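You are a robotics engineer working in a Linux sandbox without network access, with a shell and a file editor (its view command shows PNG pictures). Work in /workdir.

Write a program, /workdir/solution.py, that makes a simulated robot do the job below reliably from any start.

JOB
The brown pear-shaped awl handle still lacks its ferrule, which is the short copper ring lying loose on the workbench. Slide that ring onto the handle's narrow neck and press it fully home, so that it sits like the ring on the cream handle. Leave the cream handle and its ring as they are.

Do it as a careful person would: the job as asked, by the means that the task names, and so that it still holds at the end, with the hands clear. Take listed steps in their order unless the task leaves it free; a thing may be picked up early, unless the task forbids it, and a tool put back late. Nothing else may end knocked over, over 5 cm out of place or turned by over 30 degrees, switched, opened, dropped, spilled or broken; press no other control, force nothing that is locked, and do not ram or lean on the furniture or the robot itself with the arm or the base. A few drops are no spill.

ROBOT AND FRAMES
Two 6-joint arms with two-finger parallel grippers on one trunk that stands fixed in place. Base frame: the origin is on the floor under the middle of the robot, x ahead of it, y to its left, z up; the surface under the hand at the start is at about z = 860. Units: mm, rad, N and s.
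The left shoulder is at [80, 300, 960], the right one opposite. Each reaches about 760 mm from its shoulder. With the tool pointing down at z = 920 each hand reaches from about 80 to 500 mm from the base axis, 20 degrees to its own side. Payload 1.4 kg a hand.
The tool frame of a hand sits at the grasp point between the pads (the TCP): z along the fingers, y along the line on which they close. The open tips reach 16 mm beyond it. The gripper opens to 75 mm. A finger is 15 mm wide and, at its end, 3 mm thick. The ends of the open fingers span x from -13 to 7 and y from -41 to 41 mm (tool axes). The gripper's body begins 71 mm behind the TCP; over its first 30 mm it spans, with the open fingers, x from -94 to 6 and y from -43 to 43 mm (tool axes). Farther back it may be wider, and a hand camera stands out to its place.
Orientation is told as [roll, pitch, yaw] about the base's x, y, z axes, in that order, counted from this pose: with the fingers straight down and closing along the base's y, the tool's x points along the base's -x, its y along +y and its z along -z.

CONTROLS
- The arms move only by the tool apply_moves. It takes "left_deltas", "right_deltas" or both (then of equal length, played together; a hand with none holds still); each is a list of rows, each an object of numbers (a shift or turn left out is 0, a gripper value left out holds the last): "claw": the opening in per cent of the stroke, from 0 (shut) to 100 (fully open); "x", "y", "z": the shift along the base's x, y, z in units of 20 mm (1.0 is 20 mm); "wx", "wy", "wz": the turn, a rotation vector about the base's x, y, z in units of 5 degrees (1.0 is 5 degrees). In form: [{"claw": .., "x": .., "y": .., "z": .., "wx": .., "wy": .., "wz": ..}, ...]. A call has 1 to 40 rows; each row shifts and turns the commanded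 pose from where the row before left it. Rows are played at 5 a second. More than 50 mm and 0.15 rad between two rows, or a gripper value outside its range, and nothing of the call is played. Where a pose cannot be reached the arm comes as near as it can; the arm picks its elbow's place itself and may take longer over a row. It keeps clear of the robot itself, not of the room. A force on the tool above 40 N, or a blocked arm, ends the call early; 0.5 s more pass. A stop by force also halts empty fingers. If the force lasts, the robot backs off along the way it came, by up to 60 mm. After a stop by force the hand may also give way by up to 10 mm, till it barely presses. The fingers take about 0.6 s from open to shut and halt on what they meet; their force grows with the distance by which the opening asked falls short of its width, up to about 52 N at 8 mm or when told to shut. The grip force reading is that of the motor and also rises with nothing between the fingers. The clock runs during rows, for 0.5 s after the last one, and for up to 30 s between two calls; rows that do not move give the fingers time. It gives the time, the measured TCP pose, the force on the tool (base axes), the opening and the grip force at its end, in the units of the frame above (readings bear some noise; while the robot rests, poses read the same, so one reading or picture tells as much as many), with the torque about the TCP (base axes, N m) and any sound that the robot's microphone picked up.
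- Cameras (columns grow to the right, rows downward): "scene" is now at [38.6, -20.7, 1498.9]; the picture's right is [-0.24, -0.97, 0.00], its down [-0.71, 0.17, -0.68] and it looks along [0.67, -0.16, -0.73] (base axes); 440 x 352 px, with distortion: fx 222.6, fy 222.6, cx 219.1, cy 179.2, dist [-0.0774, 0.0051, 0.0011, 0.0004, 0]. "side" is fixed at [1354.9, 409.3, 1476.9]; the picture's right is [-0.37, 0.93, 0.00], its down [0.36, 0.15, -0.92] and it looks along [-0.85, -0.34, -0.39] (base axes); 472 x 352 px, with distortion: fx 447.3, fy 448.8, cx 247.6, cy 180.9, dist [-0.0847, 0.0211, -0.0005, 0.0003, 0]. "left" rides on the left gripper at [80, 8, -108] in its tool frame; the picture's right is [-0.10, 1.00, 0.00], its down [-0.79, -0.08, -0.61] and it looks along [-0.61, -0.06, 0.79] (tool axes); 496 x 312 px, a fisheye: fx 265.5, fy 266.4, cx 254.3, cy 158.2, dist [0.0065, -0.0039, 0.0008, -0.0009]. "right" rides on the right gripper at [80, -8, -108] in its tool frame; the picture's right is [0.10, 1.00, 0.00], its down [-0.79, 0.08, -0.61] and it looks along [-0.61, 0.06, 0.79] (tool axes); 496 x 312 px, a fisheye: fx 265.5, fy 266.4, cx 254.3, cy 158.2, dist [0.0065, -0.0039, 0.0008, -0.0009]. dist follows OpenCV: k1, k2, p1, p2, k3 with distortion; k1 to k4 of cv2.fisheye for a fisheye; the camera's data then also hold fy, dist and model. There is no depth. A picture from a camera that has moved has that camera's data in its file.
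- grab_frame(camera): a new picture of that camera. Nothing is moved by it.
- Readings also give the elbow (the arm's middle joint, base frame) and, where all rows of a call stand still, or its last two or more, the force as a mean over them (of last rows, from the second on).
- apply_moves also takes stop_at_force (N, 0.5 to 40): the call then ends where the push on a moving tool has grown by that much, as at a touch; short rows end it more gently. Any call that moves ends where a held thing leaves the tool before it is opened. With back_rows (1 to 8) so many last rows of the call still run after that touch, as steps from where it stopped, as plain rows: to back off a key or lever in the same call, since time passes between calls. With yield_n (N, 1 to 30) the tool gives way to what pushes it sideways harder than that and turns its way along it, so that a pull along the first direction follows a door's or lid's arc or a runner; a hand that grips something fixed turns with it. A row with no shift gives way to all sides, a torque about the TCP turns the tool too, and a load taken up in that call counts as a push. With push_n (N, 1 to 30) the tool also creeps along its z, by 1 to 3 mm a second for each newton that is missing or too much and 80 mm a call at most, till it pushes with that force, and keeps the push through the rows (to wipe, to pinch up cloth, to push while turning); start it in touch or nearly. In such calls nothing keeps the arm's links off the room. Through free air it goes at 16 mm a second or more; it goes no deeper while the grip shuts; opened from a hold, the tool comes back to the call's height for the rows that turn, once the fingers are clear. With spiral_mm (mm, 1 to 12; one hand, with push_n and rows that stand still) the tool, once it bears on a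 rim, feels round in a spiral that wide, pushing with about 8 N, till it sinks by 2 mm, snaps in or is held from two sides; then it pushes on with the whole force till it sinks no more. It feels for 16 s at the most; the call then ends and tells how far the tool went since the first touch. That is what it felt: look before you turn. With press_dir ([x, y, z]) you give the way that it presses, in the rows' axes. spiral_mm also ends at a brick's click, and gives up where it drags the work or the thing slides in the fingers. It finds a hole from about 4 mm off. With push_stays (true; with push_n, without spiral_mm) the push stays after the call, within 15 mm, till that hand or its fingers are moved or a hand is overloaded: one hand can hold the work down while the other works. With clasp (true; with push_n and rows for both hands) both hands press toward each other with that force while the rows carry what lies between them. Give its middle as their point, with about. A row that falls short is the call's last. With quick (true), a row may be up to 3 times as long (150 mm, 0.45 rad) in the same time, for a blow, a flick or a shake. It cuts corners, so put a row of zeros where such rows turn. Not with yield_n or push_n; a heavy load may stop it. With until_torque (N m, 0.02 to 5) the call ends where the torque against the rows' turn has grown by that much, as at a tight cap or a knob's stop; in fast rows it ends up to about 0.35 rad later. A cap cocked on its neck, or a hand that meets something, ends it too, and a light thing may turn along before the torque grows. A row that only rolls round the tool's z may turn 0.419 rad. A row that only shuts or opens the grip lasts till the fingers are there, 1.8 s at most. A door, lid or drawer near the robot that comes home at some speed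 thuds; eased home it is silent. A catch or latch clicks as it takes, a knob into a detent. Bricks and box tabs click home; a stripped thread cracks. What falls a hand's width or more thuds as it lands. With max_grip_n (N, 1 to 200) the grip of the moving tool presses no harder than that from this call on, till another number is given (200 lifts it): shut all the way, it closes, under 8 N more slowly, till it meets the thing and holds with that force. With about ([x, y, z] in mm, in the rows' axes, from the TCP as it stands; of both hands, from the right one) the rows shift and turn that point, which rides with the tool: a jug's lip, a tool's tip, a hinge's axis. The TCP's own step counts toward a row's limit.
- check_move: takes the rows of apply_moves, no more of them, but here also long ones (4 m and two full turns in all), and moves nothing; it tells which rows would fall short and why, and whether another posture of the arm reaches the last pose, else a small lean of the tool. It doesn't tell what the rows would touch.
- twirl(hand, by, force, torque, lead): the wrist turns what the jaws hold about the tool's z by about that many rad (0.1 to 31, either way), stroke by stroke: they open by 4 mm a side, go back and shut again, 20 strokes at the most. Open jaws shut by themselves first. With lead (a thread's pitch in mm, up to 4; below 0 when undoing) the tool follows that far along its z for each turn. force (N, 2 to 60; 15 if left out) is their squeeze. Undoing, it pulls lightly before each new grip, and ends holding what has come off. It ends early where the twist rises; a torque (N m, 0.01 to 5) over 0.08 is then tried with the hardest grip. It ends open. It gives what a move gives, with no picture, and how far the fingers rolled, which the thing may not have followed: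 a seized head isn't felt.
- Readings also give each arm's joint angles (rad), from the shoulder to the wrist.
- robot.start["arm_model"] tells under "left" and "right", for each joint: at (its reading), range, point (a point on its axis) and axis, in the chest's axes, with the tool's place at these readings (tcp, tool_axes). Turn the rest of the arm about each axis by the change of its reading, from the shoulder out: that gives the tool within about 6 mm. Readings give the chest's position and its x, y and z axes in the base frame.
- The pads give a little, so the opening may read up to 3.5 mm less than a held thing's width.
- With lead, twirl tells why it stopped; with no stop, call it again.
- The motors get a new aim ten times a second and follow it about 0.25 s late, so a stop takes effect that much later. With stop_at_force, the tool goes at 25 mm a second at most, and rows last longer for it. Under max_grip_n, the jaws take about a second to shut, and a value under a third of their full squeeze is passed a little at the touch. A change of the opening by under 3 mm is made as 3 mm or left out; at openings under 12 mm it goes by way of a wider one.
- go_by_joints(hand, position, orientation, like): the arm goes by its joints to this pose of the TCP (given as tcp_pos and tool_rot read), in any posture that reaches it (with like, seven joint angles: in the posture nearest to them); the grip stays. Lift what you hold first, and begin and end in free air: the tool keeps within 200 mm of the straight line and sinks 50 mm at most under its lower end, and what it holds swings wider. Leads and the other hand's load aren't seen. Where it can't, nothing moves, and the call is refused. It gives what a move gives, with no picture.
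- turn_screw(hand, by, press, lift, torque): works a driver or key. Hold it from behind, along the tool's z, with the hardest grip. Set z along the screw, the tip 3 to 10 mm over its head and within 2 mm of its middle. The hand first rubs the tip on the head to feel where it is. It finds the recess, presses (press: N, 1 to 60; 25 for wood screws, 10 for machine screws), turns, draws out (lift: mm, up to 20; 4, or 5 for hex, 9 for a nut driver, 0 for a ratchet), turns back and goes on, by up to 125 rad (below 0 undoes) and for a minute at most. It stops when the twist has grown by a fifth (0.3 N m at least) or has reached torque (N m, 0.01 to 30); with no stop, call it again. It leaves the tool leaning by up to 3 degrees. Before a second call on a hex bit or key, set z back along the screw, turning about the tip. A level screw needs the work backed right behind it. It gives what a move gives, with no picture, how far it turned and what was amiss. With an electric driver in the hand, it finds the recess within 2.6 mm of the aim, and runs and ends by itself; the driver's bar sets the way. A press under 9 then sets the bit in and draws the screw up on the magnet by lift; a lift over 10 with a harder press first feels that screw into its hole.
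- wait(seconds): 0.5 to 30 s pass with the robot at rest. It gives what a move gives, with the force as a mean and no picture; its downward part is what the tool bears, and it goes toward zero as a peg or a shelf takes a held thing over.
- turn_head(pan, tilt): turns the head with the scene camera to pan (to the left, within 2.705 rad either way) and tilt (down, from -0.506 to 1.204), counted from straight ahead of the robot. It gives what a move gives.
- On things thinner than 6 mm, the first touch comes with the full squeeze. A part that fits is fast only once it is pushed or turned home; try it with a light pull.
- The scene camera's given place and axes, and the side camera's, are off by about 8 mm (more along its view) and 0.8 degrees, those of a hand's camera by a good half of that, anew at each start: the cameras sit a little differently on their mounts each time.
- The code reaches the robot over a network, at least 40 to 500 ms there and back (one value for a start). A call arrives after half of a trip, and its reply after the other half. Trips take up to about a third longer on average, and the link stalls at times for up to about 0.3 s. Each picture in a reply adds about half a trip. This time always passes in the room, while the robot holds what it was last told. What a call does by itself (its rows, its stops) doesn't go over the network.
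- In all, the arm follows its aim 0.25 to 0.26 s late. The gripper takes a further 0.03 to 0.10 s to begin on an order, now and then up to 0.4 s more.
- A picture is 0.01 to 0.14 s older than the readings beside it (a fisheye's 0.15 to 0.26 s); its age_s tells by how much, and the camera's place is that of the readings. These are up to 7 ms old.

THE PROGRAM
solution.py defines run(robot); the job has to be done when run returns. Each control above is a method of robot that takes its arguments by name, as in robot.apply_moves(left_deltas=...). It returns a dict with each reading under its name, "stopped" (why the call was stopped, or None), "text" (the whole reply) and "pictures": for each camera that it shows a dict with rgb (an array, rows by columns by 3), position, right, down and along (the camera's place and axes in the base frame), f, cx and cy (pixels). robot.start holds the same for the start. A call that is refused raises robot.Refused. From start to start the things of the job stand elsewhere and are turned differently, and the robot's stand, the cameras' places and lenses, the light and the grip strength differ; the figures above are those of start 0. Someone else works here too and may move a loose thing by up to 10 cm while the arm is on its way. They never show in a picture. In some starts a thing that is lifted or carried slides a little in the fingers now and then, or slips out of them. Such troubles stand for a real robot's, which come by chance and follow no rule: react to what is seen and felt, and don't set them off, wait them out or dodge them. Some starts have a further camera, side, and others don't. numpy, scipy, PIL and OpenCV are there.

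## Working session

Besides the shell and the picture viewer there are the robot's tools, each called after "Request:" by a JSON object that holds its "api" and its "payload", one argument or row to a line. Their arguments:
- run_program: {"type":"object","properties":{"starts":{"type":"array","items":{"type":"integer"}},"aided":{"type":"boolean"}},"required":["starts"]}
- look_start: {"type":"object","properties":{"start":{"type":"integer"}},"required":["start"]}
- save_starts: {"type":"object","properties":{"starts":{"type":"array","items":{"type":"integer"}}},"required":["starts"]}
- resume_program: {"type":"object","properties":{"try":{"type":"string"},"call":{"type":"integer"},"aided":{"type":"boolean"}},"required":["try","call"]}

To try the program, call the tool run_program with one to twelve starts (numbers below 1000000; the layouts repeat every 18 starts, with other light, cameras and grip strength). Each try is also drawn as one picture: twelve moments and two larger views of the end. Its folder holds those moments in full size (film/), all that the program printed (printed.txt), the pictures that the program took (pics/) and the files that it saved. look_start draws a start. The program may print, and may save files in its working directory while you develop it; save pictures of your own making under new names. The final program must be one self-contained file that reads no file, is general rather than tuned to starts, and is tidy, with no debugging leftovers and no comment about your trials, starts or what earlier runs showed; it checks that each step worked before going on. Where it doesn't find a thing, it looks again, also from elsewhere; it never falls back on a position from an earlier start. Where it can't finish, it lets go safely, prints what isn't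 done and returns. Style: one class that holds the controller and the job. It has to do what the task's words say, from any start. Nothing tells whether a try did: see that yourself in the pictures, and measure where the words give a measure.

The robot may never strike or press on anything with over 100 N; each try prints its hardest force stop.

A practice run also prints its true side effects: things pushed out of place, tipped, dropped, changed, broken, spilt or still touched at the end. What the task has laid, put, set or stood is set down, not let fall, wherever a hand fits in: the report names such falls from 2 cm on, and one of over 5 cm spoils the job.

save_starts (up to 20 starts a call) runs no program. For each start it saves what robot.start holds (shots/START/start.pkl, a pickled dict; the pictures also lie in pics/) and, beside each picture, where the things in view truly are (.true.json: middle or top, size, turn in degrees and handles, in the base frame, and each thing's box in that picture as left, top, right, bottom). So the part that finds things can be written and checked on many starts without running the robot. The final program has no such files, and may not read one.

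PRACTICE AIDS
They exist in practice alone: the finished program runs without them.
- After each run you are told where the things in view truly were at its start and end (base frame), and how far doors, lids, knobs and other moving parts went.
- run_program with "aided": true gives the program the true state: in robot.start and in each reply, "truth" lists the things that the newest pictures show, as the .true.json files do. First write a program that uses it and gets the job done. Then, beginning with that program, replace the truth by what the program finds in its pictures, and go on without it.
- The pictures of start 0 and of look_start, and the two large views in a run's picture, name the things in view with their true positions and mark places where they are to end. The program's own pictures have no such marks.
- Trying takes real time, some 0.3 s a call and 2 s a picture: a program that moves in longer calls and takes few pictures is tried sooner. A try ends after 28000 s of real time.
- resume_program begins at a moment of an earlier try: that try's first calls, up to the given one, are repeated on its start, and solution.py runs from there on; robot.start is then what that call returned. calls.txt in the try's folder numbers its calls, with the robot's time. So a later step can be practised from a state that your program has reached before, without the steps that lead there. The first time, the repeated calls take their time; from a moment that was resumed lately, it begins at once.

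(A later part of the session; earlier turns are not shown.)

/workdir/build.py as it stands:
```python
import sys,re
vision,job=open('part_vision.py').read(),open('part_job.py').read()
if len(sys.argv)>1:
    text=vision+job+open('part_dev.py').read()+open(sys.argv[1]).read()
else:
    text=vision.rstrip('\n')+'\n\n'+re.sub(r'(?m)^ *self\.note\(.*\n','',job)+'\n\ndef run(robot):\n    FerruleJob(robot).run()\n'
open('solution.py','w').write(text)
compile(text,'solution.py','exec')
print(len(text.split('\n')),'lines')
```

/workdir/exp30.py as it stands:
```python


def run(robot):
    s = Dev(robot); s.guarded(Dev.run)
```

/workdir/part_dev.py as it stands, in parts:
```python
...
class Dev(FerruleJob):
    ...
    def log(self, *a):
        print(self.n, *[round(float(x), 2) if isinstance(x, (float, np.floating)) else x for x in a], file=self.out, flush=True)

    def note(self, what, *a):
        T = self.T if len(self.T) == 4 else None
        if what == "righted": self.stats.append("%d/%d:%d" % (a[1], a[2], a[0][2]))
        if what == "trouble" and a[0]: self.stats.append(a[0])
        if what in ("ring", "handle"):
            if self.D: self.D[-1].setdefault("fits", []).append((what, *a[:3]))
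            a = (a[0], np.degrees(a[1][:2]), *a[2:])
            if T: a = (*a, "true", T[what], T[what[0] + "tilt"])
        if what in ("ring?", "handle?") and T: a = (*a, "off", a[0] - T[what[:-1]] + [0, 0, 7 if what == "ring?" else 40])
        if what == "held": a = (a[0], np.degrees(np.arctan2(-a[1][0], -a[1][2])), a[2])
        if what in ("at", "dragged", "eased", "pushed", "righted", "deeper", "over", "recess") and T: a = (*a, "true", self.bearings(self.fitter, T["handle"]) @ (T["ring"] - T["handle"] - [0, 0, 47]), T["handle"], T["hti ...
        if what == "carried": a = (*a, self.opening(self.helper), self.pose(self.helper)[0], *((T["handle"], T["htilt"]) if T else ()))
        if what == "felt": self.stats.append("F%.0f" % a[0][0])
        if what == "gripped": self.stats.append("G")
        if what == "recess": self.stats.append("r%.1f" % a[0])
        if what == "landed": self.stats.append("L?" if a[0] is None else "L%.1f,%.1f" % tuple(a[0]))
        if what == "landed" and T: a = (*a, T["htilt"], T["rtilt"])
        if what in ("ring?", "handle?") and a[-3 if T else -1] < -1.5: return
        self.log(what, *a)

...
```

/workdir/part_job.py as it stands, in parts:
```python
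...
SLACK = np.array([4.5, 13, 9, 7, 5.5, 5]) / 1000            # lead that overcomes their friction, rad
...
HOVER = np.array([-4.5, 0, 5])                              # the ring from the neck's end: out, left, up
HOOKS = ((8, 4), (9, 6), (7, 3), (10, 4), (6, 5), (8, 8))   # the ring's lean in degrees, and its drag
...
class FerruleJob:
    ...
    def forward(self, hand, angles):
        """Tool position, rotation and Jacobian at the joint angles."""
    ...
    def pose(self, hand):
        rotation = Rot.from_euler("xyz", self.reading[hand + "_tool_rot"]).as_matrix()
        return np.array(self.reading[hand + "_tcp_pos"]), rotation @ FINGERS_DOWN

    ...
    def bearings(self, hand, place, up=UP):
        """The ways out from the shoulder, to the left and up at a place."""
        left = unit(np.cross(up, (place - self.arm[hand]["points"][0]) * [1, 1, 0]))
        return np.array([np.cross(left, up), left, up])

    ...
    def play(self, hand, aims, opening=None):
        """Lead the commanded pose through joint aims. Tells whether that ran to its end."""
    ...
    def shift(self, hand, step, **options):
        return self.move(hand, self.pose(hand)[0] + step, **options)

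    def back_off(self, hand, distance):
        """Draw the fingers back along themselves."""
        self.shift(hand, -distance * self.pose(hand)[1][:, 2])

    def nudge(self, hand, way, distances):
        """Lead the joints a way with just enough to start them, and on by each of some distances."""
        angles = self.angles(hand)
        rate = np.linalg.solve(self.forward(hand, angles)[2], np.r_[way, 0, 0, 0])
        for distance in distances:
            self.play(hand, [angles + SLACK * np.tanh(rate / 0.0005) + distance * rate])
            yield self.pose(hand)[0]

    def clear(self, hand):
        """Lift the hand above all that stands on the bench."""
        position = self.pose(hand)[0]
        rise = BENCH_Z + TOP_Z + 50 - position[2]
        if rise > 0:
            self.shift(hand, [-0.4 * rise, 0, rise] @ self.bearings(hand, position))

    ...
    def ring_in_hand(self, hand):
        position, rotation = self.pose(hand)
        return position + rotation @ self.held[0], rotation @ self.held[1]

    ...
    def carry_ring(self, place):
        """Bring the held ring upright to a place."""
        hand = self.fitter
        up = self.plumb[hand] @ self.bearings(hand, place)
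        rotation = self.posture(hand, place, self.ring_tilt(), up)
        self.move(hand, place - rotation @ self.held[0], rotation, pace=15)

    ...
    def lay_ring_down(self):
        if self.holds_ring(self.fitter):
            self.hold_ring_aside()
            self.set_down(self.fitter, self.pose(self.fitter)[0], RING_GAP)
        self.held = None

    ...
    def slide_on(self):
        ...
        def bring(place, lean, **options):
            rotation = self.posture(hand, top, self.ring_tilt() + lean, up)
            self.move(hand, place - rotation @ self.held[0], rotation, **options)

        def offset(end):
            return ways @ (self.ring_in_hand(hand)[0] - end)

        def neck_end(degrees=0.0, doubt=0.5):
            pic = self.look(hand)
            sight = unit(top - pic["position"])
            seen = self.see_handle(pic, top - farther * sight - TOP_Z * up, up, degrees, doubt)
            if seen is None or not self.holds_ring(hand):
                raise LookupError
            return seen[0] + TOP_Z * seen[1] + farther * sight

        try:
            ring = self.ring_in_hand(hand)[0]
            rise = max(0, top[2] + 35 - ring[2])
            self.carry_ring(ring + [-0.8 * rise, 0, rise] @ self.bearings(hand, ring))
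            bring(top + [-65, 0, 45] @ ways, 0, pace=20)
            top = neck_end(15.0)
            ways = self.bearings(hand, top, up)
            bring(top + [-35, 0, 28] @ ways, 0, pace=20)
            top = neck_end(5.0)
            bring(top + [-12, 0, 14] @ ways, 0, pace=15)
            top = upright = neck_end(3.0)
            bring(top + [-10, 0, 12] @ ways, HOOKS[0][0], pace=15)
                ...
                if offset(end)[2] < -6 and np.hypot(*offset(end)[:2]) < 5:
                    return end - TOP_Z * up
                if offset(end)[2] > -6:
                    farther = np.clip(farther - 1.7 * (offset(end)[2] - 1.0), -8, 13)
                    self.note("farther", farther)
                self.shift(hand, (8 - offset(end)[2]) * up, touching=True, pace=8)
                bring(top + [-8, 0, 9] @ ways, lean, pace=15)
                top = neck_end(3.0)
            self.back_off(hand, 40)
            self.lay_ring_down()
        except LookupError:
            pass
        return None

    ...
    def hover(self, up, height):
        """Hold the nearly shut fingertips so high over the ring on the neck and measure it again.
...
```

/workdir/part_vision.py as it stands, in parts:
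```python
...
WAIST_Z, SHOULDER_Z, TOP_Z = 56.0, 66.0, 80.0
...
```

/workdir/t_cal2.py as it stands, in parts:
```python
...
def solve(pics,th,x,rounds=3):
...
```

```bash
cd /workdir && cat > t_hooks.py <<'E'
import glob,re,sys,numpy as np
def vec(s): return np.array(s.split(),float)
rows=[]
for pat in sys.argv[1:]:
  for f in sorted(glob.glob(f'runs/{pat}*/log.txt')):
    cur=None;F=None;far=2.0;hq=None;tilt=None;rt=None;tilt0=None
    for l in open(f):
        w=l.split()
        if len(w)<2: continue
        b=re.findall(r'\[(.*?)\]',l)
        if w[1]=='felt': F=vec(b[0])[0] if F is None else F+vec(b[0])[0]
        if w[1]=='farther': far=float(w[2])
        if w[1]=='righting': rt=vec(b[0]);far=2.0;k=0
        if w[1]=='held': hq=float(w[-1])
        if w[1]=='handle': tilt=vec(b[1])
        if w[1]=='at' and len(b)>1: cur=dict(run=f[5:-8].replace('_start',':'),F=F,far=far,at=vec(b[0]),true=vec(b[1]),mv=[],rt=rt,tilt0=tilt)
        elif cur is None: continue
        elif w[1]=='mv': cur['mv'].append(vec(b[1]))
        elif w[1] in('dragged','eased','pushed'): cur[w[1]]=vec(b[0])
        elif w[1] in('righted','deeper'):
            cur['end']=vec(b[0]);cur['endtrue']=vec(b[1]);cur['hq']=hq;cur['dt']=np.linalg.norm(tilt-cur['tilt0']);cur[w[1]]=vec(b[0]);cur['ht']=int(w[-2])
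            if w[1]=='righted': cur['k']=k;k+=1;rows.append(cur)
if __name__=='__main__':
    np.set_printoptions(suppress=True,precision=1)
    for r in rows:
        e=r['true']-r['at']
        on='ON ' if np.hypot(*r['endtrue'][:2])<3.5 and r['endtrue'][2]<-4 else 'top' if r['endtrue'][2]>-4 else 'OFF'
        print(r['run'],r['k'],'F%s'%(None if r['F'] is None else round(r['F'])),'f%.0f'%r['far'],'e %.0f %.0f'%(e[0],e[2]),'c%.1f'%(r['mv'][0][2]-2.2),'d%.0f %.0f'%tuple(r['dragged'][[0,2]]),'p%.0f'%r['pushed'][2],'end %.1f %.1f %.0f'%tuple(r['end']),'dt%.1f'%r['dt'],on)
E
python3 t_hooks.py 037 038 039 040 041 043 046
```

```text
037:205 0 FNone f2 e -3 0 c-0.3 d4 -2 p-7 end -0.1 0.2 -11 dt1.3 ON 
037:223 0 FNone f2 e -2 0 c-0.2 d3 -1 p-12 end 0.1 0.6 -11 dt0.8 ON 
037:241 0 FNone f2 e 1 -2 c0.8 d5 1 p-3 end -1.8 0.2 -11 dt1.1 ON 
037:259 0 FNone f2 e 1 0 c-1.3 d4 -2 p-4 end -2.9 0.1 -10 dt0.2 ON 
038:300 0 FNone f2 e -3 2 c-1.4 d4 -1 p0 end 4.6 0.2 -2 dt1.4 top
038:300 1 FNone f6 e 1 -1 c-1.0 d6 -2 p-3 end -2.1 -0.4 -12 dt0.2 ON 
038:301 0 FNone f2 e 2 -3 c3.4 d7 4 p3 end 3.5 1.1 2 dt1.2 top
038:301 1 FNone f0 e -0 -2 c0.9 d6 2 p-4 end -0.7 0.3 -10 dt0.7 ON 
038:302 0 FNone f2 e -1 -1 c1.7 d4 -1 p-9 end -2.1 -0.1 -11 dt1.6 ON 
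038:303 0 FNone f2 e -1 -2 c0.8 d5 1 p1 end 3.1 -0.5 1 dt0.4 top
038:303 1 FNone f2 e 0 -2 c2.1 d6 0 p-4 end -2.4 -0.0 -11 dt1.5 ON 
038:304 0 FNone f2 e 3 -2 c4.5 d6 5 p2 end 4.1 0.4 2 dt1.4 top
038:304 1 FNone f-0 e 1 -2 c0.4 d6 -1 p-2 end -2.8 -0.4 -10 dt2.4 ON 
038:305 0 FNone f2 e -1 -1 c0.4 d4 1 p-11 end -1.9 -0.1 -10 dt1.3 ON 
038:306 0 FNone f2 e -3 2 c-1.7 d3 -1 p-3 end 1.4 0.0 -1 dt0.3 top
038:306 1 FNone f6 e 0 -1 c0.3 d7 2 p-3 end -3.5 -0.2 -11 dt0.4 ON 
038:307 0 FNone f2 e -0 -2 c1.9 d7 1 p-2 end -1.8 -0.4 -11 dt1.8 ON 
038:308 0 FNone f2 e 2 -2 c1.6 d5 1 p1 end -2.9 -0.4 -10 dt2.0 ON 
039:300 0 FNone f2 e -4 2 c-0.2 d4 -1 p-1 end 4.2 -0.8 -2 dt1.2 top
039:300 1 FNone f8 e 1 -0 c-0.1 d7 -0 p-1 end -0.1 -0.4 -0 dt2.7 top
039:300 2 FNone f10 e 4 -1 c2.8 d8 4 p4 end -0.9 0.8 2 dt2.9 top
039:300 3 FNone f8 e 1 -0 c-0.9 d6 -1 p-1 end -0.0 -0.4 -0 dt2.9 top
039:300 4 FNone f10 e 3 -2 c2.9 d9 5 p3 end 7.7 0.1 3 dt0.7 top
039:300 5 FNone f7 e 1 -0 c-0.6 d9 -0 p-1 end 0.0 -0.4 -0 dt2.6 top
039:300 6 FNone f10 e 3 -1 c1.4 d5 2 p2 end -3.4 -0.5 -10 dt0.2 ON 
039:301 0 FNone f2 e -15 4 c-2.2 d4 -1 p-5 end 3.2 0.2 -5 dt1.0 top
039:301 1 FNone f13 e -6 0 c-2.1 d6 -0 p-1 end 5.5 0.3 -2 dt2.9 top
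039:301 2 FNone f13 e -5 0 c-0.8 d3 -1 p-2 end 2.8 -0.5 -1 dt0.9 top
039:301 3 FNone f13 e -5 1 c-0.7 d5 -1 p-2 end 4.4 0.0 -1 dt1.7 top
039:301 4 FNone f13 e -5 0 c-0.9 d6 0 p-1 end 6.0 0.6 -1 dt2.8 top
039:301 5 FNone f13 e -6 0 c-1.4 d9 -0 p-1 end 8.3 -1.0 -2 dt4.6 top
039:301 6 FNone f13 e -4 0 c-0.2 d4 -0 p-1 end 4.9 0.1 -1 dt1.1 top
039:301 7 FNone f13 e -5 -0 c-0.2 d7 0 p0 end 6.7 -0.2 -2 dt3.2 top
039:301 8 FNone f13 e -4 0 c-0.3 d3 0 p-0 end 4.6 0.3 -1 dt1.1 top
039:301 9 FNone f13 e -5 1 c-0.6 d4 -1 p-2 end 3.8 -0.3 -1 dt1.1 top
039:301 10 FNone f13 e -5 0 c-0.5 d5 -0 p-1 end 3.5 -0.4 -0 dt0.7 top
039:301 11 FNone f13 e -5 0 c-0.8 d8 1 p-1 end 2.9 0.2 -11 dt3.1 ON 
039:306 0 FNone f2 e -3 1 c-1.9 d4 -2 p-9 end 0.5 -0.1 -11 dt1.3 ON 
040:102 0 F-4 f2 e 1 0 c0.1 d5 1 p-2 end -1.1 -0.4 -11 dt1.4 ON 
040:126 0 F-3 f2 e 1 -0 c-0.4 d4 -2 p-5 end -4.5 -0.1 -10 dt0.1 ON 
040:300 0 F-2 f2 e -2 1 c-1.4 d6 -0 p-4 end 1.9 -0.4 -11 dt1.4 ON 
040:301 0 F-157 f2 e 5 0 c2.1 d5 2 p0 end 6.1 -0.4 1 dt1.8 top
040:301 1 F-157 f2 e 5 0 c1.8 d8 3 p1 end 7.0 0.6 1 dt1.9 top
040:301 2 F-157 f2 e 5 -0 c2.0 d5 3 p1 end 5.0 0.1 1 dt1.7 top
040:301 3 F-157 f2 e 5 1 c0.2 d5 2 p-0 end 5.4 1.0 1 dt1.9 top
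040:301 4 F-157 f2 e 5 1 c-2.1 d4 -2 p-3 end -4.3 0.6 -11 dt0.7 ON 
041:301 0 F-10 f2 e 1 1 c-1.6 d5 -0 p-6 end 0.4 0.2 -10 dt1.0 ON 
041:309 0 F0 f2 e -2 1 c-1.4 d4 -0 p-6 end 1.0 -0.7 -13 dt1.7 ON 
041:310 0 F0 f2 e -1 -2 c0.7 d3 -2 p-10 end -2.3 -0.6 -10 dt1.2 ON 
041:311 0 F0 f2 e 2 -3 c1.9 d6 2 p-0 end -4.1 -0.1 -10 dt1.4 ON 
041:314 0 F-23 f2 e -2 1 c-0.7 d4 -1 p-1 end 0.3 0.3 -1 dt0.9 top
041:314 1 F-23 f5 e 2 0 c0.2 d8 2 p-2 end -2.4 0.6 -12 dt0.7 ON 
041:319 0 F-11 f2 e 2 -0 c0.7 d4 -2 p-4 end -1.7 0.3 -12 dt0.6 ON 
043:320 0 F-2 f2 e 3 -2 c4.7 d8 5 p3 end 3.8 -0.4 3 dt1.7 top
043:320 1 F-2 f-2 e -2 -1 c-0.9 d5 -1 p-10 end -0.7 0.1 -12 dt1.3 ON 
043:321 0 F-2 f2 e 1 -2 c1.7 d3 -1 p-3 end -3.4 0.2 -10 dt1.9 ON 
043:322 0 F-2 f2 e 1 -1 c1.1 d2 -1 p-2 end -2.2 -0.2 -10 dt2.4 ON 
043:323 0 F0 f2 e 1 -2 c1.8 d4 1 p-2 end -1.6 -0.1 -11 dt1.4 ON 
043:324 0 F-2 f2 e -1 1 c-0.9 d4 -1 p-9 end -0.1 0.2 -11 dt0.5 ON 
043:325 0 F-2 f2 e 3 -3 c-1.6 d3 -2 p-9 end -3.2 -0.1 -9 dt3.2 ON 
043:332 0 F-1 f2 e 2 -2 c1.5 d3 -0 p-7 end -2.2 0.2 -10 dt1.1 ON 
043:333 0 F4 f2 e 2 -2 c1.8 d5 1 p-0 end -3.8 -0.3 -10 dt1.8 ON 
043:337 0 F-2 f2 e 5 -3 c5.7 d7 6 p4 end 4.0 -1.6 4 dt1.2 top
043:337 1 F-2 f-4 e 0 -1 c0.8 d6 -1 p-6 end 0.4 0.2 -12 dt1.3 ON 
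046:99991 0 F-4 f2 e 7 -5 c7.4 d4 -1 p-8 end 5.6 -0.3 -8 dt4.3 OFF
046:99991 1 F-4 f2 e 6 -4 c6.8 d11 6 p-3 end 5.5 -1.2 -8 dt5.4 OFF
046:99991 2 F-4 f2 e 7 -5 c7.6 d8 7 p-2 end 6.5 -0.7 -8 dt3.7 OFF
046:99991 3 F-4 f2 e 7 -5 c5.7 d8 5 p-6 end 6.8 -1.6 -8 dt3.9 OFF
046:99991 4 F-4 f2 e 7 -5 c6.1 d9 5 p-7 end 5.0 0.1 -8 dt3.0 OFF
```

```bash
cd /workdir && L=runs/046_start99991/log.txt; awk '$1>=146 && $1<=215' $L | grep -v "handle?\|size\|== search\|lay_ring\|lowered" | cut -c1-125 | head -120
```

```text
146 == end search (array([484.7, -47.8, 854.2]), 'left') t 185.9
146 == end locate_handle None t 185.9
146 == fetch_ring
147    mv left [-23.6 138.8   0.7] err [1.  2.3 3.5] [ 0.3 -0.1  0.5] r 400 z 1080 w 75.1
148    mv right [-13.2 205.2 -92. ] err [-0.8 -1.2  0.6] [-0.4 -0.  -0. ] r 438 z 985 w 74.5
149 handle [518.6 -61.2 873.9] [1.2 1.7] 0.21 true [507. -77. 900.] 0
150    mv right [-1.8 -0.   4.4] err [ 0.  -1.2  1.4]  r 435 z 990 w 74.5
151    mv right [-39.3 -52.5  88.6] err [ 1.1 -1.4 -0.6] [-0.2  0.2  0.3] r 400 z 1080 w 74.5
152 ring? [686.8  29.5 858.7] 0.23 0.97 0.41 off [53.8 30.5 -1.3]
152 ring? [519.7 -70.7 931. ] 0.07 0.94 -1.37 off [-113.3  -69.7   71. ]
152 ring? [ 596.8 -216.9  912.2] 0.05 0.95 -0.86 off [ -36.2 -215.9   52.2]
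153    mv right [ -25.1 -136.     0.6] err [-0.5 -2.   0. ] [ 0.1  0.1 -0.1] r 400 z 1080 w 74.5
154 ring? [ 482.2 -455.8  937.5] 0.19 0.89 -1.24 off [-150.8 -454.8   77.5]
154 ring? [677.7  19.5 848. ] 0.18 0.96 0.26 off [ 44.7  20.5 -12. ]
154 ring? [ 538.7 -511.8  915.7] 0.15 0.83 -0.87 off [ -94.3 -510.8   55.7]
154 ring? [ 554.2 -540.9  917.4] 0.06 0.97 -0.98 off [ -78.8 -539.9   57.4]
155    mv right [-83.  243.7   0. ] err [-0.5  0.5  0.9] [0.3 0.4 0.1] r 400 z 1080 w 74.5
156 ring? [471.2 -67.3 909.7] 0.16 0.9 -0.41 off [-161.8  -66.3   49.7]
156 ring? [527.1 -55.8 927.1] 0.09 0.92 -1.18 off [-105.9  -54.8   67.1]
156 ring? [ 513.2 -191.5  902.5] 0.03 0.77 -1.01 off [-119.8 -190.5   42.5]
156 ring? [ 613.  -204.4  893.8] 0.03 0.88 -0.42 off [ -20.  -203.4   33.8]
157    mv right [ -81.9 -242.7   -0.9] err [ 0.3  0.7 -2. ] [-0.   0.1 -0.1] r 400 z 1080 w 74.5
158    mv left [ -26.7 -139.    -3.2] err [ 0.1 -0.5 -1.6] [-0.1  0.1 -0.8] r 400 z 1080 w 75.1
159 ring? [610.7  19.  845.4] 0.39 0.92 0.9 off [-22.3  20.  -14.6]
159 ring? [607.6 -82.2 875.8] 0.14 0.89 0.09 off [-25.4 -81.2  15.8]
159 ring? [401.2  34.5 852.4] 0.09 0.77 -0.44 off [-231.8   35.5   -7.6]
159 ring? [454.9 -75.  880.5] 0.08 0.75 -0.55 off [-178.1  -74.    20.5]
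160    mv left [-24.7 137.6   1.6] err [-0.9  2.8 -1.7] [0.5 0.4 0.7] r 400 z 1080 w 75.1
161 ring? [611.5   9.1 833.6] 0.36 0.92 0.82 off [-21.5  10.1 -26.4]
161 ring? [500.7 173.4 799.9] 0.34 0.92 -0.2 off [-132.3  174.4  -60.1]
161 ring? [438.4  -4.  904.3] 0.07 0.7 -1.16 off [-194.6   -3.    44.3]
161 ring? [445.3 -36.3 900.2] 0.07 0.76 -0.83 off [-187.7  -35.3   40.2]
162    mv left [ -83.5 -244.4    1.7] err [-2.3 -2.6  0.5] [-0.2  0.1 -0.8] r 400 z 1080 w 75.1
163 ring? [627.   19.1 843.9] 0.26 0.87 0.41 off [ -6.   20.1 -16.1]
163 ring? [475.5  42.6 862.2] 0.08 0.82 -0.34 off [-157.5   43.6    2.2]
163 ring? [466.1 -98.5 865.3] 0.07 0.74 -0.6 off [-166.9  -97.5    5.3]
163 ring? [ 386.9 -109.5  911.4] 0.06 0.8 -1.12 off [-246.1 -108.5   51.4]
164    mv left [-83.5 244.8  -0.5] err [-0.7  3.  -0.8] [0.3 0.1 0.8] r 400 z 1080 w 75.1
164 == end search (array([610.7,  19. , 845.4]), 'left') t 215.2
164 == take_ring
165    mv left [  73.8 -217.1 -102. ] err [ 2.1 -2.3  0.8] [-0.4  0.1 -0.5] r 522 z 977 w 38.1
166 ring [633.3   5.6 840.4] [ 4.1 -4.4] 0.92 0.55 true [633.  -1. 867.] 0
166 ring [560.1  62.1 901.7] [  4.6 -10. ] 0.78 0.07 true [633.  -1. 867.] 0
166 ring [597.8  44.5 891. ] [  3.7 -12.4] 0.91 0.06 true [633.  -1. 867.] 0
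166 miss [113.4  -5.1 -96.9]
167    mv left [ 66.5  -2.6 -68.9] err [ 2.5 -0.6  3.2] [-0.  -0.7 -0.1] r 591 z 909 w 38.1
168 ring [631.4   7.3 849.1] [ 3.9 -4.9] 0.94 0.56 true [633.  -1. 867.] 0
168 miss [ 34.9   1.1 -30.1]
169    mv left [ 20.4   2.1 -21.3] err [-1.9  1.  -1.2] [0.1 0.2 0.3] r 614 z 891 w 38.1
170 ring [631.1   7.6 850.3] [ 4.2 -4. ] 0.96 0.39 true [633.  -1. 867.] 0
170 miss [13.8 -0.6 -8.4]
171    mv left [12.9 -0.3 -9.7] err [-1.4  0.2 -0.9] [0.2 0.4 0.2] r 625 z 880 w 38.1
172 ring [631.6   6.3 850.7] [ 4.6 -4. ] 0.95 0.26 true [633.  -1. 867.] 0
172 ring [610.7  15.1 857. ] [ -2.8 -12. ] 0.87 0.03 true [633.  -1. 867.] 0
172 miss [ 2.3 -1.   1.7]
173    mv left [ 0.  0. -9.] err [-1.  -0.5 -0.9] [ 0.  -0.  -0.1] r 624 z 870 w 38.1
174    mv left [ 1.   0.5 -9. ] err [0.  0.  6.3] [-0.1 -0.3  0.1] r 624 z 860 w 37.7
175 ring [633.6   7.4 849.8] [ 4.9 -1.6] 0.92 0.08 true [633.  -1. 867.] 0
175 felt [ 4.7  2.3 -1.2] [636.8   6.3 849.1]
176    mv left [13.9  1.6  2.7] err [ 0.4 -0.1  0.7] [0.2 0.1 0.2] r 638 z 869 w 38.1
177 ring [630.1   6.6 852.2] [ 2.2 -1. ] 0.92 0.15 true [633.  -1. 867.] 0
177 kept [635.8   3.5 850.4] [ 2.3 -2.1]
177 miss [-0.3 -2.6  0.4]
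178    mv left [-0.3 -2.6  0.4] err [-0.6 -0.5 -2.8] [ 0.  -0.   0.1] r 638 z 870 w 38.1
179 ring [631.8   5.6 852.4] [ 1.8 -0.7] 0.9 0.14 true [633.  -1. 867.] 0
179 kept [636.2   3.3 851.2] [ 1.9 -1.4]
179 miss [0.5 0.6 3.5]
180    mv left [0.7 0.6 3.4] err [-0.4  0.6 -3.7] [0.2 0.  0.1] r 638 z 871 w 38.1
181 ring [630.9   8.  852.6] [2.4 0.3] 0.89 0.14 true [633.  -1. 867.] 0
181 kept [637.4   4.8 851.2] [ 1.6 -1.1]
181 miss [0.4 1.4 3.6]
182    mv left [0.6 1.4 3.6] err [-1.  -0.  -2.4] [-0.3  0.2  0.1] r 638 z 870 w 38.1
183 ring [629.1   9.3 852.8] [1.3 1.2] 0.88 0.08 true [633.  -1. 867.] 0
183 kept [637.6   4.7 850.8] [ 1.  -0.4]
183 miss [1.2 0.2 2.1]
184    mv left [1.2 0.2 2. ] err [ 0.2 -1.1  1. ] [-0.   0.  -0.2] r 638 z 870 w 38.1
185 ring [628.7   9.2 852.2] [ 3.1 -1.6] 0.88 0.21 true [633.  -1. 867.] 0
185 kept [637.5   4.4 850.2] [ 0.4 -1.7]
185 miss [-0.3  0.6 -1.7]
186    mv left [ 0.  0. -9.] err [-0.3 -1.2  3.4] [-0.  -0.4 -0.1] r 638 z 862 w 38.1
187    mv left [ 0.3  1.2 -9. ] err [1.2 0.3 8.9] [-0.  -0.7  0.1] r 638 z 856 w 37.7
188 ring [647.9   1.8 847.6] [-1.  -2.1] 0.88 0.09 true [633.  -1. 867.] 0
188 felt [-10.1   3.1   0. ] [629.9  11.8 850.7]
189    mv left [-10.8   3.4   4.9] err [1.9 0.8 1.6] [ 0.1 -0.7  0. ] r 629 z 870 w 38.1
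190 ring [630.4   9.4 852.2] [ 4.9 -0.9] 0.92 0.26 true [633.  -1. 867.] 0
190 kept [629.4  10.2 852.8] [ 3.1 -0.5]
190 miss [-1.8 -2.3  0.3]
191    mv left [-1.8 -2.3  0.4] err [-0.2 -1.  -2.4] [-0.1  0.  -0.1] r 629 z 872 w 38.1
192 ring [629.    5.5 852.3] [1.2 0. ] 0.93 0.1 true [633.  -1. 867.] 0
192 kept [627.2   6.4 852.8] [1.6 0.2]
192 miss [ 0.1 -3.1  2.5]
193    mv left [ 0.2 -3.1  2.5] err [-0.  -0.6 -0.3] [-0.   0.1 -0. ] r 629 z 872 w 38.1
194 ring [629.7   3.  851.6] [ 1.8 -0.7] 0.94 0.13 true [633.  -1. 867.] 0
194 kept [626.3   5.  852.6] [ 2.3 -0.5]
194 miss [-0.1 -1.   0.1]
195    mv left [ 0.  0. -9.] err [0.3 0.5 3.6] [-0.  -0.1 -0. ] r 629 z 863 w 38.1
196    mv left [-0.3 -0.5 -9. ] err [1.1 0.  8.6] [ 0.1 -0.4  0.1] r 629 z 858 w 37.7
197 ring [630.3   4.8 850.5] [4.3 0.2] 0.91 0.11 true [633.  -1. 867.] 0
197 felt [ 3.1  2.2 -1.8] [630.    5.5 850.7]
198    mv left [1.5 1.2 3.9] err [2.5 0.9 1.8] [ 0.1 -0.3  0.3] r 631 z 870 w 38.1
199 ring [629.    8.4 852.5] [ 4.6 -0.2] 0.91 0.17 true [633.  -1. 867.] 0
199 kept [631.2   7.3 852. ] [ 3.7 -0.5]
199 miss [-2.3  1.3 -0.6]
200    mv left [-2.3  1.3 -0.5] err [-0.4 -0.2 -0.6] [ 0.1  0.2 -0. ] r 632 z 871 w 38.1
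201 ring [635.6   4.5 850.5] [ 2.9 -0.9] 0.91 0.21 true [633.  -1. 867.] 0
201 kept [631.1   7.2 851.9] [ 2.4 -1.2]
201 miss [0.3 0.1 0.4]
204    mv left [ 0.9  0.2 20. ] err [ 0.1 -0.3 -4.7]  r 632 z 890 w 38.1
204 == end take_ring False t 261.4
204 == end fetch_ring the ring was not picked up t 261.4
204 trouble the ring was not picked up
204 == locate_handle
205    mv left [-41.5  -0.  103.7] err [-0.2  0.2 -1.2]  r 591 z 990 w 38.1
206    mv left [-227.   165.4   91.2] err [-0.8 -0.9  6.3] [ 0.6 -0.5  0.1] r 400 z 1080 w 75.1
207    mv right [-24.9 137.4   1.7] err [-0.3  2.3  1.1] [0.2 0.1 0.2] r 400 z 1080 w 74.5
209    mv right [ -25.5 -139.2   -1.1] err [ 0.8 -0.6 -0.1] [-0.3 -0.  -0.1] r 400 z 1080 w 74.5
210 == end search (array([530.8, -76.3, 854.5]), 'right') t 270.9
210 == end locate_handle None t 270.9
210 == fetch_ring
211    mv left [  45.7 -319.7 -101.5] err [-2.9 -0.7 -0.9] [ 0.3  0.5 -0.3] r 547 z 985 w 75.1
```

```bash
cd /workdir && R=046_start99991; python3 vd.py v.png 45 3.3 $R:25 $R:170 $R:177 $R:188 $R:201 $R:25:! $R:170:! $R:177:! $R:188:! $R:201:!; L=runs/$R/log.txt; awk '$1>=201 && $1<=330' $L | grep "== end take_ring\|felt\|^20[1-4] .*mv\| ring \[" | cut -c1-125 | awk 'NR%3==1' | head -24
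```

```text
201 ring [635.6   4.5 850.5] [ 2.9 -0.9] 0.91 0.21 true [633.  -1. 867.] 0
222 ring [641.7   0.5 841.5] [ 4.4 -2.2] 0.97 0.55 true [644.  -6. 867.] 0
228 ring [641.8  -2.1 852.7] [ 1.4 -2.5] 0.95 0.23 true [644.  -6. 867.] 0
231 ring [631.4  -0.  853.6] [ 0.2 -7.7] 0.85 0.07 true [644.  -6. 867.] 0
233 ring [633.9   1.9 852.4] [  4.6 -10.6] 0.85 0.03 true [644.  -6. 867.] 0
237 ring [641.9  -0.5 852.7] [-0.7  2.8] 0.92 0.09 true [644.  -6. 867.] 0
273 ring [417.  193.2 861.3] [  7.8 -12.5] 0.9 0.13 true [644.  -6. 867.] 0
277 ring [336.8 166.2 849. ] [  7.2 -12.1] 0.9 0.08 true [644.  -6. 867.] 0
282 == end take_ring False t 376.1
311 ring [644.2   1.3 849.4] [ 3.8 -3.4] 0.97 0.51 true [644.  -6. 867.] 0
317 ring [624.    6.7 852.5] [  3.8 -10.8] 0.81 0.03 true [644.  -6. 867.] 0
```

View /workdir/v.png

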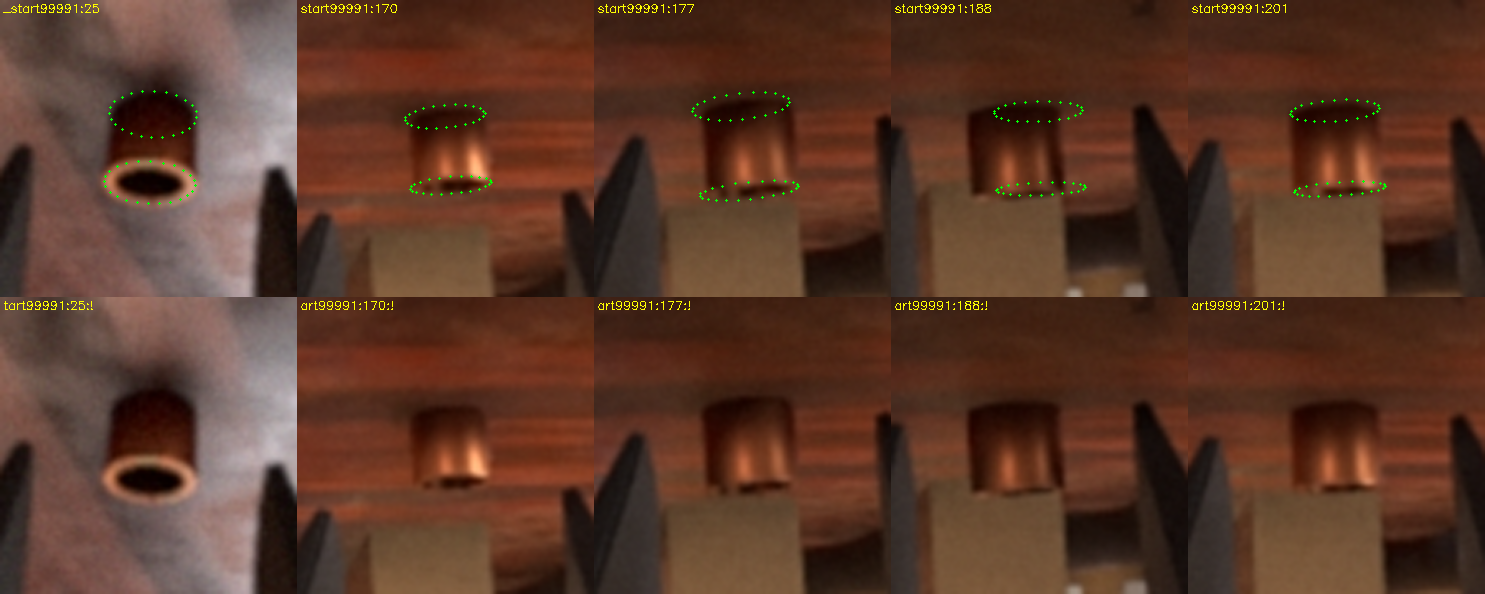

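```bash
cd /workdir && python3 - <<'E'
import glob,re,numpy as np
n=0
for f in sorted(glob.glob('runs/0*/log.txt')):
    pos={}; got={'ring':False,'handle':False}; out=[]; any_=False
    for l in open(f):
        w=l.split()
        if len(w)<3: continue
        if 'end take_ring' in l: got['ring']=True
        if w[1]=='gripped' or '== put_ring_on' in l: got['handle']=True
        if w[1] in('ring','handle') and 'true [' in l and not got[w[1]]:
            p=np.array(l.split('true [')[1].split(']')[0].split(),float); any_=True
            if w[1] in pos and np.linalg.norm(p-pos[w[1]])>12: out.append((w[0],w[1],pos[w[1]],p))
            pos[w[1]]=p
    n+=any_
    if out: print(f,out[:2])
print(n)
E
ls runs | wc -l; grep -l "slid\|moved" runs/*/printed.txt | head
```

```text
runs/019_start21/log.txt [('98', 'ring', array([630., -50., 867.]), array([532., -97., 944.])), ('130', 'ring', array([532., -97., 944.]), array([ 519., -101.,  943.]))]
runs/023_start19/log.txt [('134', 'ring', array([552., -57., 867.]), array([535., -66., 934.]))]
runs/023_start21/log.txt [('152', 'ring', array([630., -50., 867.]), array([ 521., -106.,  934.]))]
runs/023_start7/log.txt [('107', 'ring', array([430., -50., 867.]), array([470.,  41., 934.]))]
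99
167
runs/002_start0/printed.txt
runs/003_start0/printed.txt
runs/004_start0/printed.txt
runs/018_start7/printed.txt
```

```bash
cd /workdir && python3 - <<'E'
s=open('part_job.py').read()
a=s.index("        try:\n            ring = self.ring_in_hand(hand)[0]\n            rise")
b=s.index("            self.back_off(hand, 40)\n            self.lay_ring_down()\n        except LookupError")
new='''        def hover(lean):
            for k in range(5):
                bring(top + HOVER @ ways, lean, pace=10)
                end = neck_end()
                top[:] = end
                self.note("at", offset(top))
                if np.all(np.abs(offset(top) - HOVER) < [2, 1.6 + 0.2 * k, 3.5]):
                    break

'''
new='''        def hook(lean, drag, aside):
            bring(top + [drag, aside, -1.2] @ ways, lean, touching=True, pace=3)
            self.note("dragged", offset(top))
            self.bear_lightly(hand, up)
            self.note("pushed", offset(top))
            bring(top + righting - 4 * up, -4, push=1.5, touching=True, pace=10)
            end = neck_end(3.0, 2.0)
            self.note("righted", offset(end), lean, drag)
            if -9 < offset(end)[2] < -4:
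                bring(end - 11 * up, 0, push=2.0, touching=True, pace=6)
                end = neck_end(3.0, 2.0)
                self.note("deeper", offset(end))
            return end

        try:
            ring = self.ring_in_hand(hand)[0]
            rise = max(0, top[2] + 35 - ring[2])
            self.carry_ring(ring + [-0.8 * rise, 0, rise] @ self.bearings(hand, ring))
            bring(top + [-65, 0, 45] @ ways, 0, pace=20)
            top = neck_end(15.0)
            ways = self.bearings(hand, top, up)
            bring(top + [-35, 0, 28] @ ways, 0, pace=20)
            top = neck_end(5.0)
            bring(top + [-12, 0, 14] @ ways, 0, pace=15)
            top = upright = neck_end(3.0)
            bring(top + [-10, 0, 12] @ ways, HOOKS[0][0], pace=15)
            top = neck_end(3.0)
            righting = upright - top
            self.note("righting", ways @ righting)
            for lean, drag in 2 * HOOKS:
                for k in range(5):
                    bring(top + HOVER @ ways, lean, pace=10)
                    top = neck_end()
                    self.note("at", offset(top))
                    if np.all(np.abs(offset(top) - HOVER) < [2, 1.6 + 0.2 * k, 3.5]):
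                        break
                aside = offset(top)[1]
                bring(top + [HOVER[0], aside, -2.2] @ ways, lean, touching=True, pace=4)
                self.note("touched", offset(top)[2])
                nearer = offset(top)[2] - 0.5
                if nearer < 2.5:
                    end = hook(lean, drag, aside)
                    out, left, height = offset(end)
                    if height + max(out, 0) < -6 and np.hypot(out, left) < 5:
                        return end - TOP_Z * up
                    nearer = 1.7 * (height - 1) if height > -6 else np.clip(out, -5, 5)
                farther = np.clip(farther - nearer, -8, 13)
                self.note("farther", farther)
                self.shift(hand, max(10 - offset(top)[2], 7) * up, touching=True, pace=8)
                bring(top + [-10, 0, 12] @ ways, lean, pace=15)
                top = neck_end(3.0)
'''
s=s[:a]+new+s[b:]
old=s[s.index("    def nudge("):s.index("    def clear(")]
new='''    def bear_lightly(self, hand, up):
        """Ease off what the hand rests on till it begins to rise, then bear down with a newton or so."""
        start, angles = self.pose(hand)[0], self.angles(hand)
        rate = np.linalg.solve(self.forward(hand, angles)[2], np.r_[up, 0, 0, 0])
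        for rise in np.arange(-1.6, 4, 0.45):
            self.play(hand, [angles + SLACK * np.tanh(rate / 0.0005) + rise * rate])
            if (self.pose(hand)[0] - start) @ up > 0.25:
                break
        angles = self.angles(hand)
        load = self.load(hand, angles, up)
        self.play(hand, [angles + SLACK * np.tanh(load / 0.001) + push * load for push in (0.5, 1.0, 1.5)])

'''
s=s.replace(old,new)
assert 'nudge' not in s
open('part_job.py','w').write(s)
d=open('part_dev.py').read()
d=d.replace('''        if what == "gripped":''','''        if what == "touched": self.stats.append("t%.1f" % a[0])
        if what == "gripped":''')
open('part_dev.py','w').write(d)
E
python3 build.py exp30.py
```

```text
1438 lines
```

Request:
{"api": "run_program", "payload": {
  "starts": [99991,337,320,304],
  "aided": true
}}

```text
start 99991: the program ran to its end; ended at 208 s after 162 calls; force stops 0; side effects: none; picture: runs/047_start99991/film.png
truly, at the start (base frame, mm): walnut awl handle middle [639.0, 102.0, 900.0], turned -87.0 degrees; caliper slider middle [505.0, -351.0, 864.0], slid to -0.0 (shut 0.0, open 120.0); sliding caliper middle [554.0, -314.0, 863.0], turned 45.0 degrees; half-inch copper pipe middle [580.0, -361.0, 868.0], turned -134.0 degrees; steel awl shaft middle [636.0, -381.0, 862.0], turned -45.0 degrees; copper ferrule middle [552.0, -57.0, 867.0], turned -135.0 degrees; pencil middle [686.0, -233.0, 864.0], turned -50.0 degrees; steel awl shaft middle [672.0, -417.0, 862.0], turned 140.0 degrees; paint brush middle [583.0, -548.0, 868.0], turned -45.0 degrees; cherry blank middle [742.0, -184.0, 880.0], turned -48.0 degrees; wooden mallet middle [781.0, -477.0, 890.0], turned -135.0 degrees; maple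 blank middle [792.0, -127.0, 880.0], turned -43.0 degrees; maple awl handle middle [849.0, -297.0, 900.0], turned -135.0 degrees
truly, at the end (base frame, mm): walnut awl handle middle [643.0, 94.0, 900.0], turned -85.0 degrees; caliper slider middle [505.0, -351.0, 864.0], slid to -0.0 (shut 0.0, open 120.0); sliding caliper middle [554.0, -314.0, 863.0], turned 45.0 degrees; half-inch copper pipe middle [580.0, -361.0, 868.0], turned -134.0 degrees; steel awl shaft middle [636.0, -381.0, 862.0], turned -45.0 degrees; copper ferrule middle [643.0, 94.0, 933.0], turned -114.0 degrees; pencil middle [686.0, -233.0, 864.0], turned -50.0 degrees; steel awl shaft middle [672.0, -417.0, 862.0], turned 140.0 degrees; cherry blank middle [742.0, -184.0, 880.0], turned -48.0 degrees; paint brush middle [583.0, -548.0, 868.0], turned -45.0 degrees; wooden mallet middle [781.0, -477.0, 890.0], turned -135.0 degrees; copper ferrule middle [849.0, -297.0, 933.0], turned -135.0 degrees; maple blank middle [792.0, -127.0, 880.0], turned -43.0 degrees; maple awl handle middle [849.0, -297.0, 900.0], turned -135.0 degrees
truly, parts that move: caliper slider slides from 0 (shut) to 120 (open) mm: -0 at the start, -0 to -0 on the way, -0 at the end
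The ring is pressed home.
F-4 G t7.0 t0.5 9/6:1 t1.2 7/3:-10 r1.2 L3.9,-0.3 r1.1 L0.7,-0.4 r0.4 G

start 337: the program ran to its end; ended at 191 s after 141 calls; force stops 0; side effects: none; picture: runs/047_start337/film.png
truly, at the start (base frame, mm): walnut awl handle middle [675.0, -44.0, 900.0], turned 58.0 degrees; caliper slider middle [505.0, -351.0, 864.0], slid to -0.0 (shut 0.0, open 120.0); sliding caliper middle [554.0, -314.0, 863.0], turned 45.0 degrees; half-inch copper pipe middle [580.0, -361.0, 868.0], turned -134.0 degrees; copper ferrule middle [552.0, -57.0, 867.0], turned -135.0 degrees; pencil middle [686.0, -233.0, 864.0], turned -50.0 degrees; steel awl shaft middle [672.0, -417.0, 862.0], turned 140.0 degrees; paint brush middle [583.0, -548.0, 868.0], turned -45.0 degrees; cherry blank middle [742.0, -184.0, 880.0], turned -48.0 degrees; wooden mallet middle [781.0, -477.0, 890.0], turned -135.0 degrees; maple blank middle [792.0, -127.0, 880.0], turned -43.0 degrees
truly, at the end (base frame, mm): walnut awl handle middle [676.0, -46.0, 900.0], turned 59.0 degrees; caliper slider middle [505.0, -351.0, 864.0], slid to -0.0 (shut 0.0, open 120.0); sliding caliper middle [554.0, -314.0, 863.0], turned 45.0 degrees; half-inch copper pipe middle [580.0, -361.0, 868.0], turned -134.0 degrees; steel awl shaft middle [636.0, -381.0, 862.0], turned -45.0 degrees; pencil middle [686.0, -233.0, 864.0], turned -50.0 degrees; steel awl shaft middle [672.0, -417.0, 862.0], turned 140.0 degrees; copper ferrule middle [676.0, -46.0, 933.0], turned -124.0 degrees; cherry blank middle [742.0, -184.0, 880.0], turned -48.0 degrees; paint brush middle [583.0, -548.0, 868.0], turned -45.0 degrees; wooden mallet middle [781.0, -477.0,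 890.0], turned -135.0 degrees; copper ferrule middle [849.0, -297.0, 933.0], turned -135.0 degrees; maple blank middle [792.0, -127.0, 880.0], turned -43.0 degrees; maple awl handle middle [849.0, -297.0, 900.0], turned -135.0 degrees
truly, parts that move: caliper slider slides from 0 (shut) to 120 (open) mm: -0 at the start, -0 to -0 on the way, -0 at the end
The ring is pressed home.
F-1 G t4.5 t0.3 9/6:-12 r1.6 L2.5,0.1 r1.6 L-1.4,-0.4 r0.2 G

start 320: the program ran to its end; ended at 184 s after 138 calls; force stops 0; side effects: none; picture: runs/047_start320/film.png
truly, at the start (base frame, mm): walnut awl handle middle [605.0, 35.0, 900.0], turned 153.0 degrees; caliper slider middle [505.0, -351.0, 864.0], slid to -0.0 (shut 0.0, open 120.0); sliding caliper middle [554.0, -314.0, 863.0], turned 45.0 degrees; half-inch copper pipe middle [580.0, -361.0, 868.0], turned -134.0 degrees; copper ferrule middle [552.0, -57.0, 867.0], turned -135.0 degrees; paint brush middle [583.0, -548.0, 868.0], turned -45.0 degrees; pencil middle [686.0, -233.0, 864.0], turned -50.0 degrees; steel awl shaft middle [672.0, -417.0, 862.0], turned 140.0 degrees; cherry blank middle [742.0, -184.0, 880.0], turned -48.0 degrees
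truly, at the end (base frame, mm): walnut awl handle middle [608.0, 31.0, 900.0], turned 153.0 degrees; caliper slider middle [505.0, -351.0, 864.0], slid to -0.0 (shut 0.0, open 120.0); sliding caliper middle [554.0, -314.0, 863.0], turned 45.0 degrees; half-inch copper pipe middle [580.0, -361.0, 868.0], turned -134.0 degrees; steel awl shaft middle [636.0, -381.0, 862.0], turned -45.0 degrees; pencil middle [686.0, -233.0, 864.0], turned -50.0 degrees; copper ferrule middle [608.0, 31.0, 933.0], turned -120.0 degrees; steel awl shaft middle [672.0, -417.0, 862.0], turned 140.0 degrees; cherry blank middle [742.0, -184.0, 880.0], turned -48.0 degrees; paint brush middle [583.0, -548.0, 868.0], turned -45.0 degrees; wooden mallet middle [781.0, -477.0, 890.0], turned -135.0 degrees; copper ferrule middle [849.0, -297.0, 933.0], turned -135.0 degrees; maple blank middle [792.0, -127.0, 880.0], turned -43.0 degrees; maple awl handle middle [849.0, -297.0, 900.0], turned -135.0 degrees
truly, parts that move: caliper slider slides from 0 (shut) to 120 (open) mm: -0 at the start, -0 to -0 on the way, -0 at the end
The ring is pressed home.
F-1 G t1.5 8/4:-9 r1.2 L4.1,-0.3 r1.3 L0.7,0.1 r0.5 G

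start 304: the program ran to its end; ended at 221 s after 142 calls; force stops 0; side effects: none; picture: runs/047_start304/film.png
truly, at the start (base frame, mm): walnut awl handle middle [679.0, 173.0, 900.0], turned 53.0 degrees; caliper slider middle [541.0, -316.0, 864.0], slid to -0.0 (shut 0.0, open 120.0); sliding caliper middle [590.0, -279.0, 863.0], turned 45.0 degrees; half-inch copper pipe middle [615.0, -325.0, 868.0], turned -134.0 degrees; steel awl shaft middle [671.0, -346.0, 862.0], turned -45.0 degrees; paint brush middle [619.0, -513.0, 868.0], turned -45.0 degrees; steel awl shaft middle [707.0, -382.0, 862.0], turned 140.0 degrees; copper ferrule middle [587.0, -21.0, 867.0], turned -135.0 degrees; pencil middle [721.0, -198.0, 864.0], turned -50.0 degrees; cherry blank middle [778.0, -148.0, 880.0], turned -48.0 degrees; wooden mallet middle [817.0, -442.0, 890.0], turned -135.0 degrees
truly, at the end (base frame, mm): walnut awl handle middle [682.0, 170.0, 900.0], turned 54.0 degrees; caliper slider middle [541.0, -316.0, 864.0], slid to -0.0 (shut 0.0, open 120.0); sliding caliper middle [590.0, -279.0, 863.0], turned 45.0 degrees; half-inch copper pipe middle [615.0, -325.0, 868.0], turned -134.0 degrees; copper ferrule middle [682.0, 170.0, 933.0], turned -108.0 degrees; steel awl shaft middle [671.0, -346.0, 862.0], turned -45.0 degrees; steel awl shaft middle [707.0, -382.0, 862.0], turned 140.0 degrees; pencil middle [721.0, -198.0, 864.0], turned -50.0 degrees; paint brush middle [619.0, -513.0, 868.0], turned -45.0 degrees; cherry blank middle [778.0, -148.0, 880.0], turned -48.0 degrees; wooden mallet middle [817.0, -442.0, 890.0], turned -135.0 degrees
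truly, parts that move: caliper slider slides from 0 (shut) to 120 (open) mm: -0 at the start, -0 to -0 on the way, -0 at the end
The ring is pressed home.
F-1 G t0.8 8/4:-9 r1.3 L2.2,0.5 r0.3 G
```

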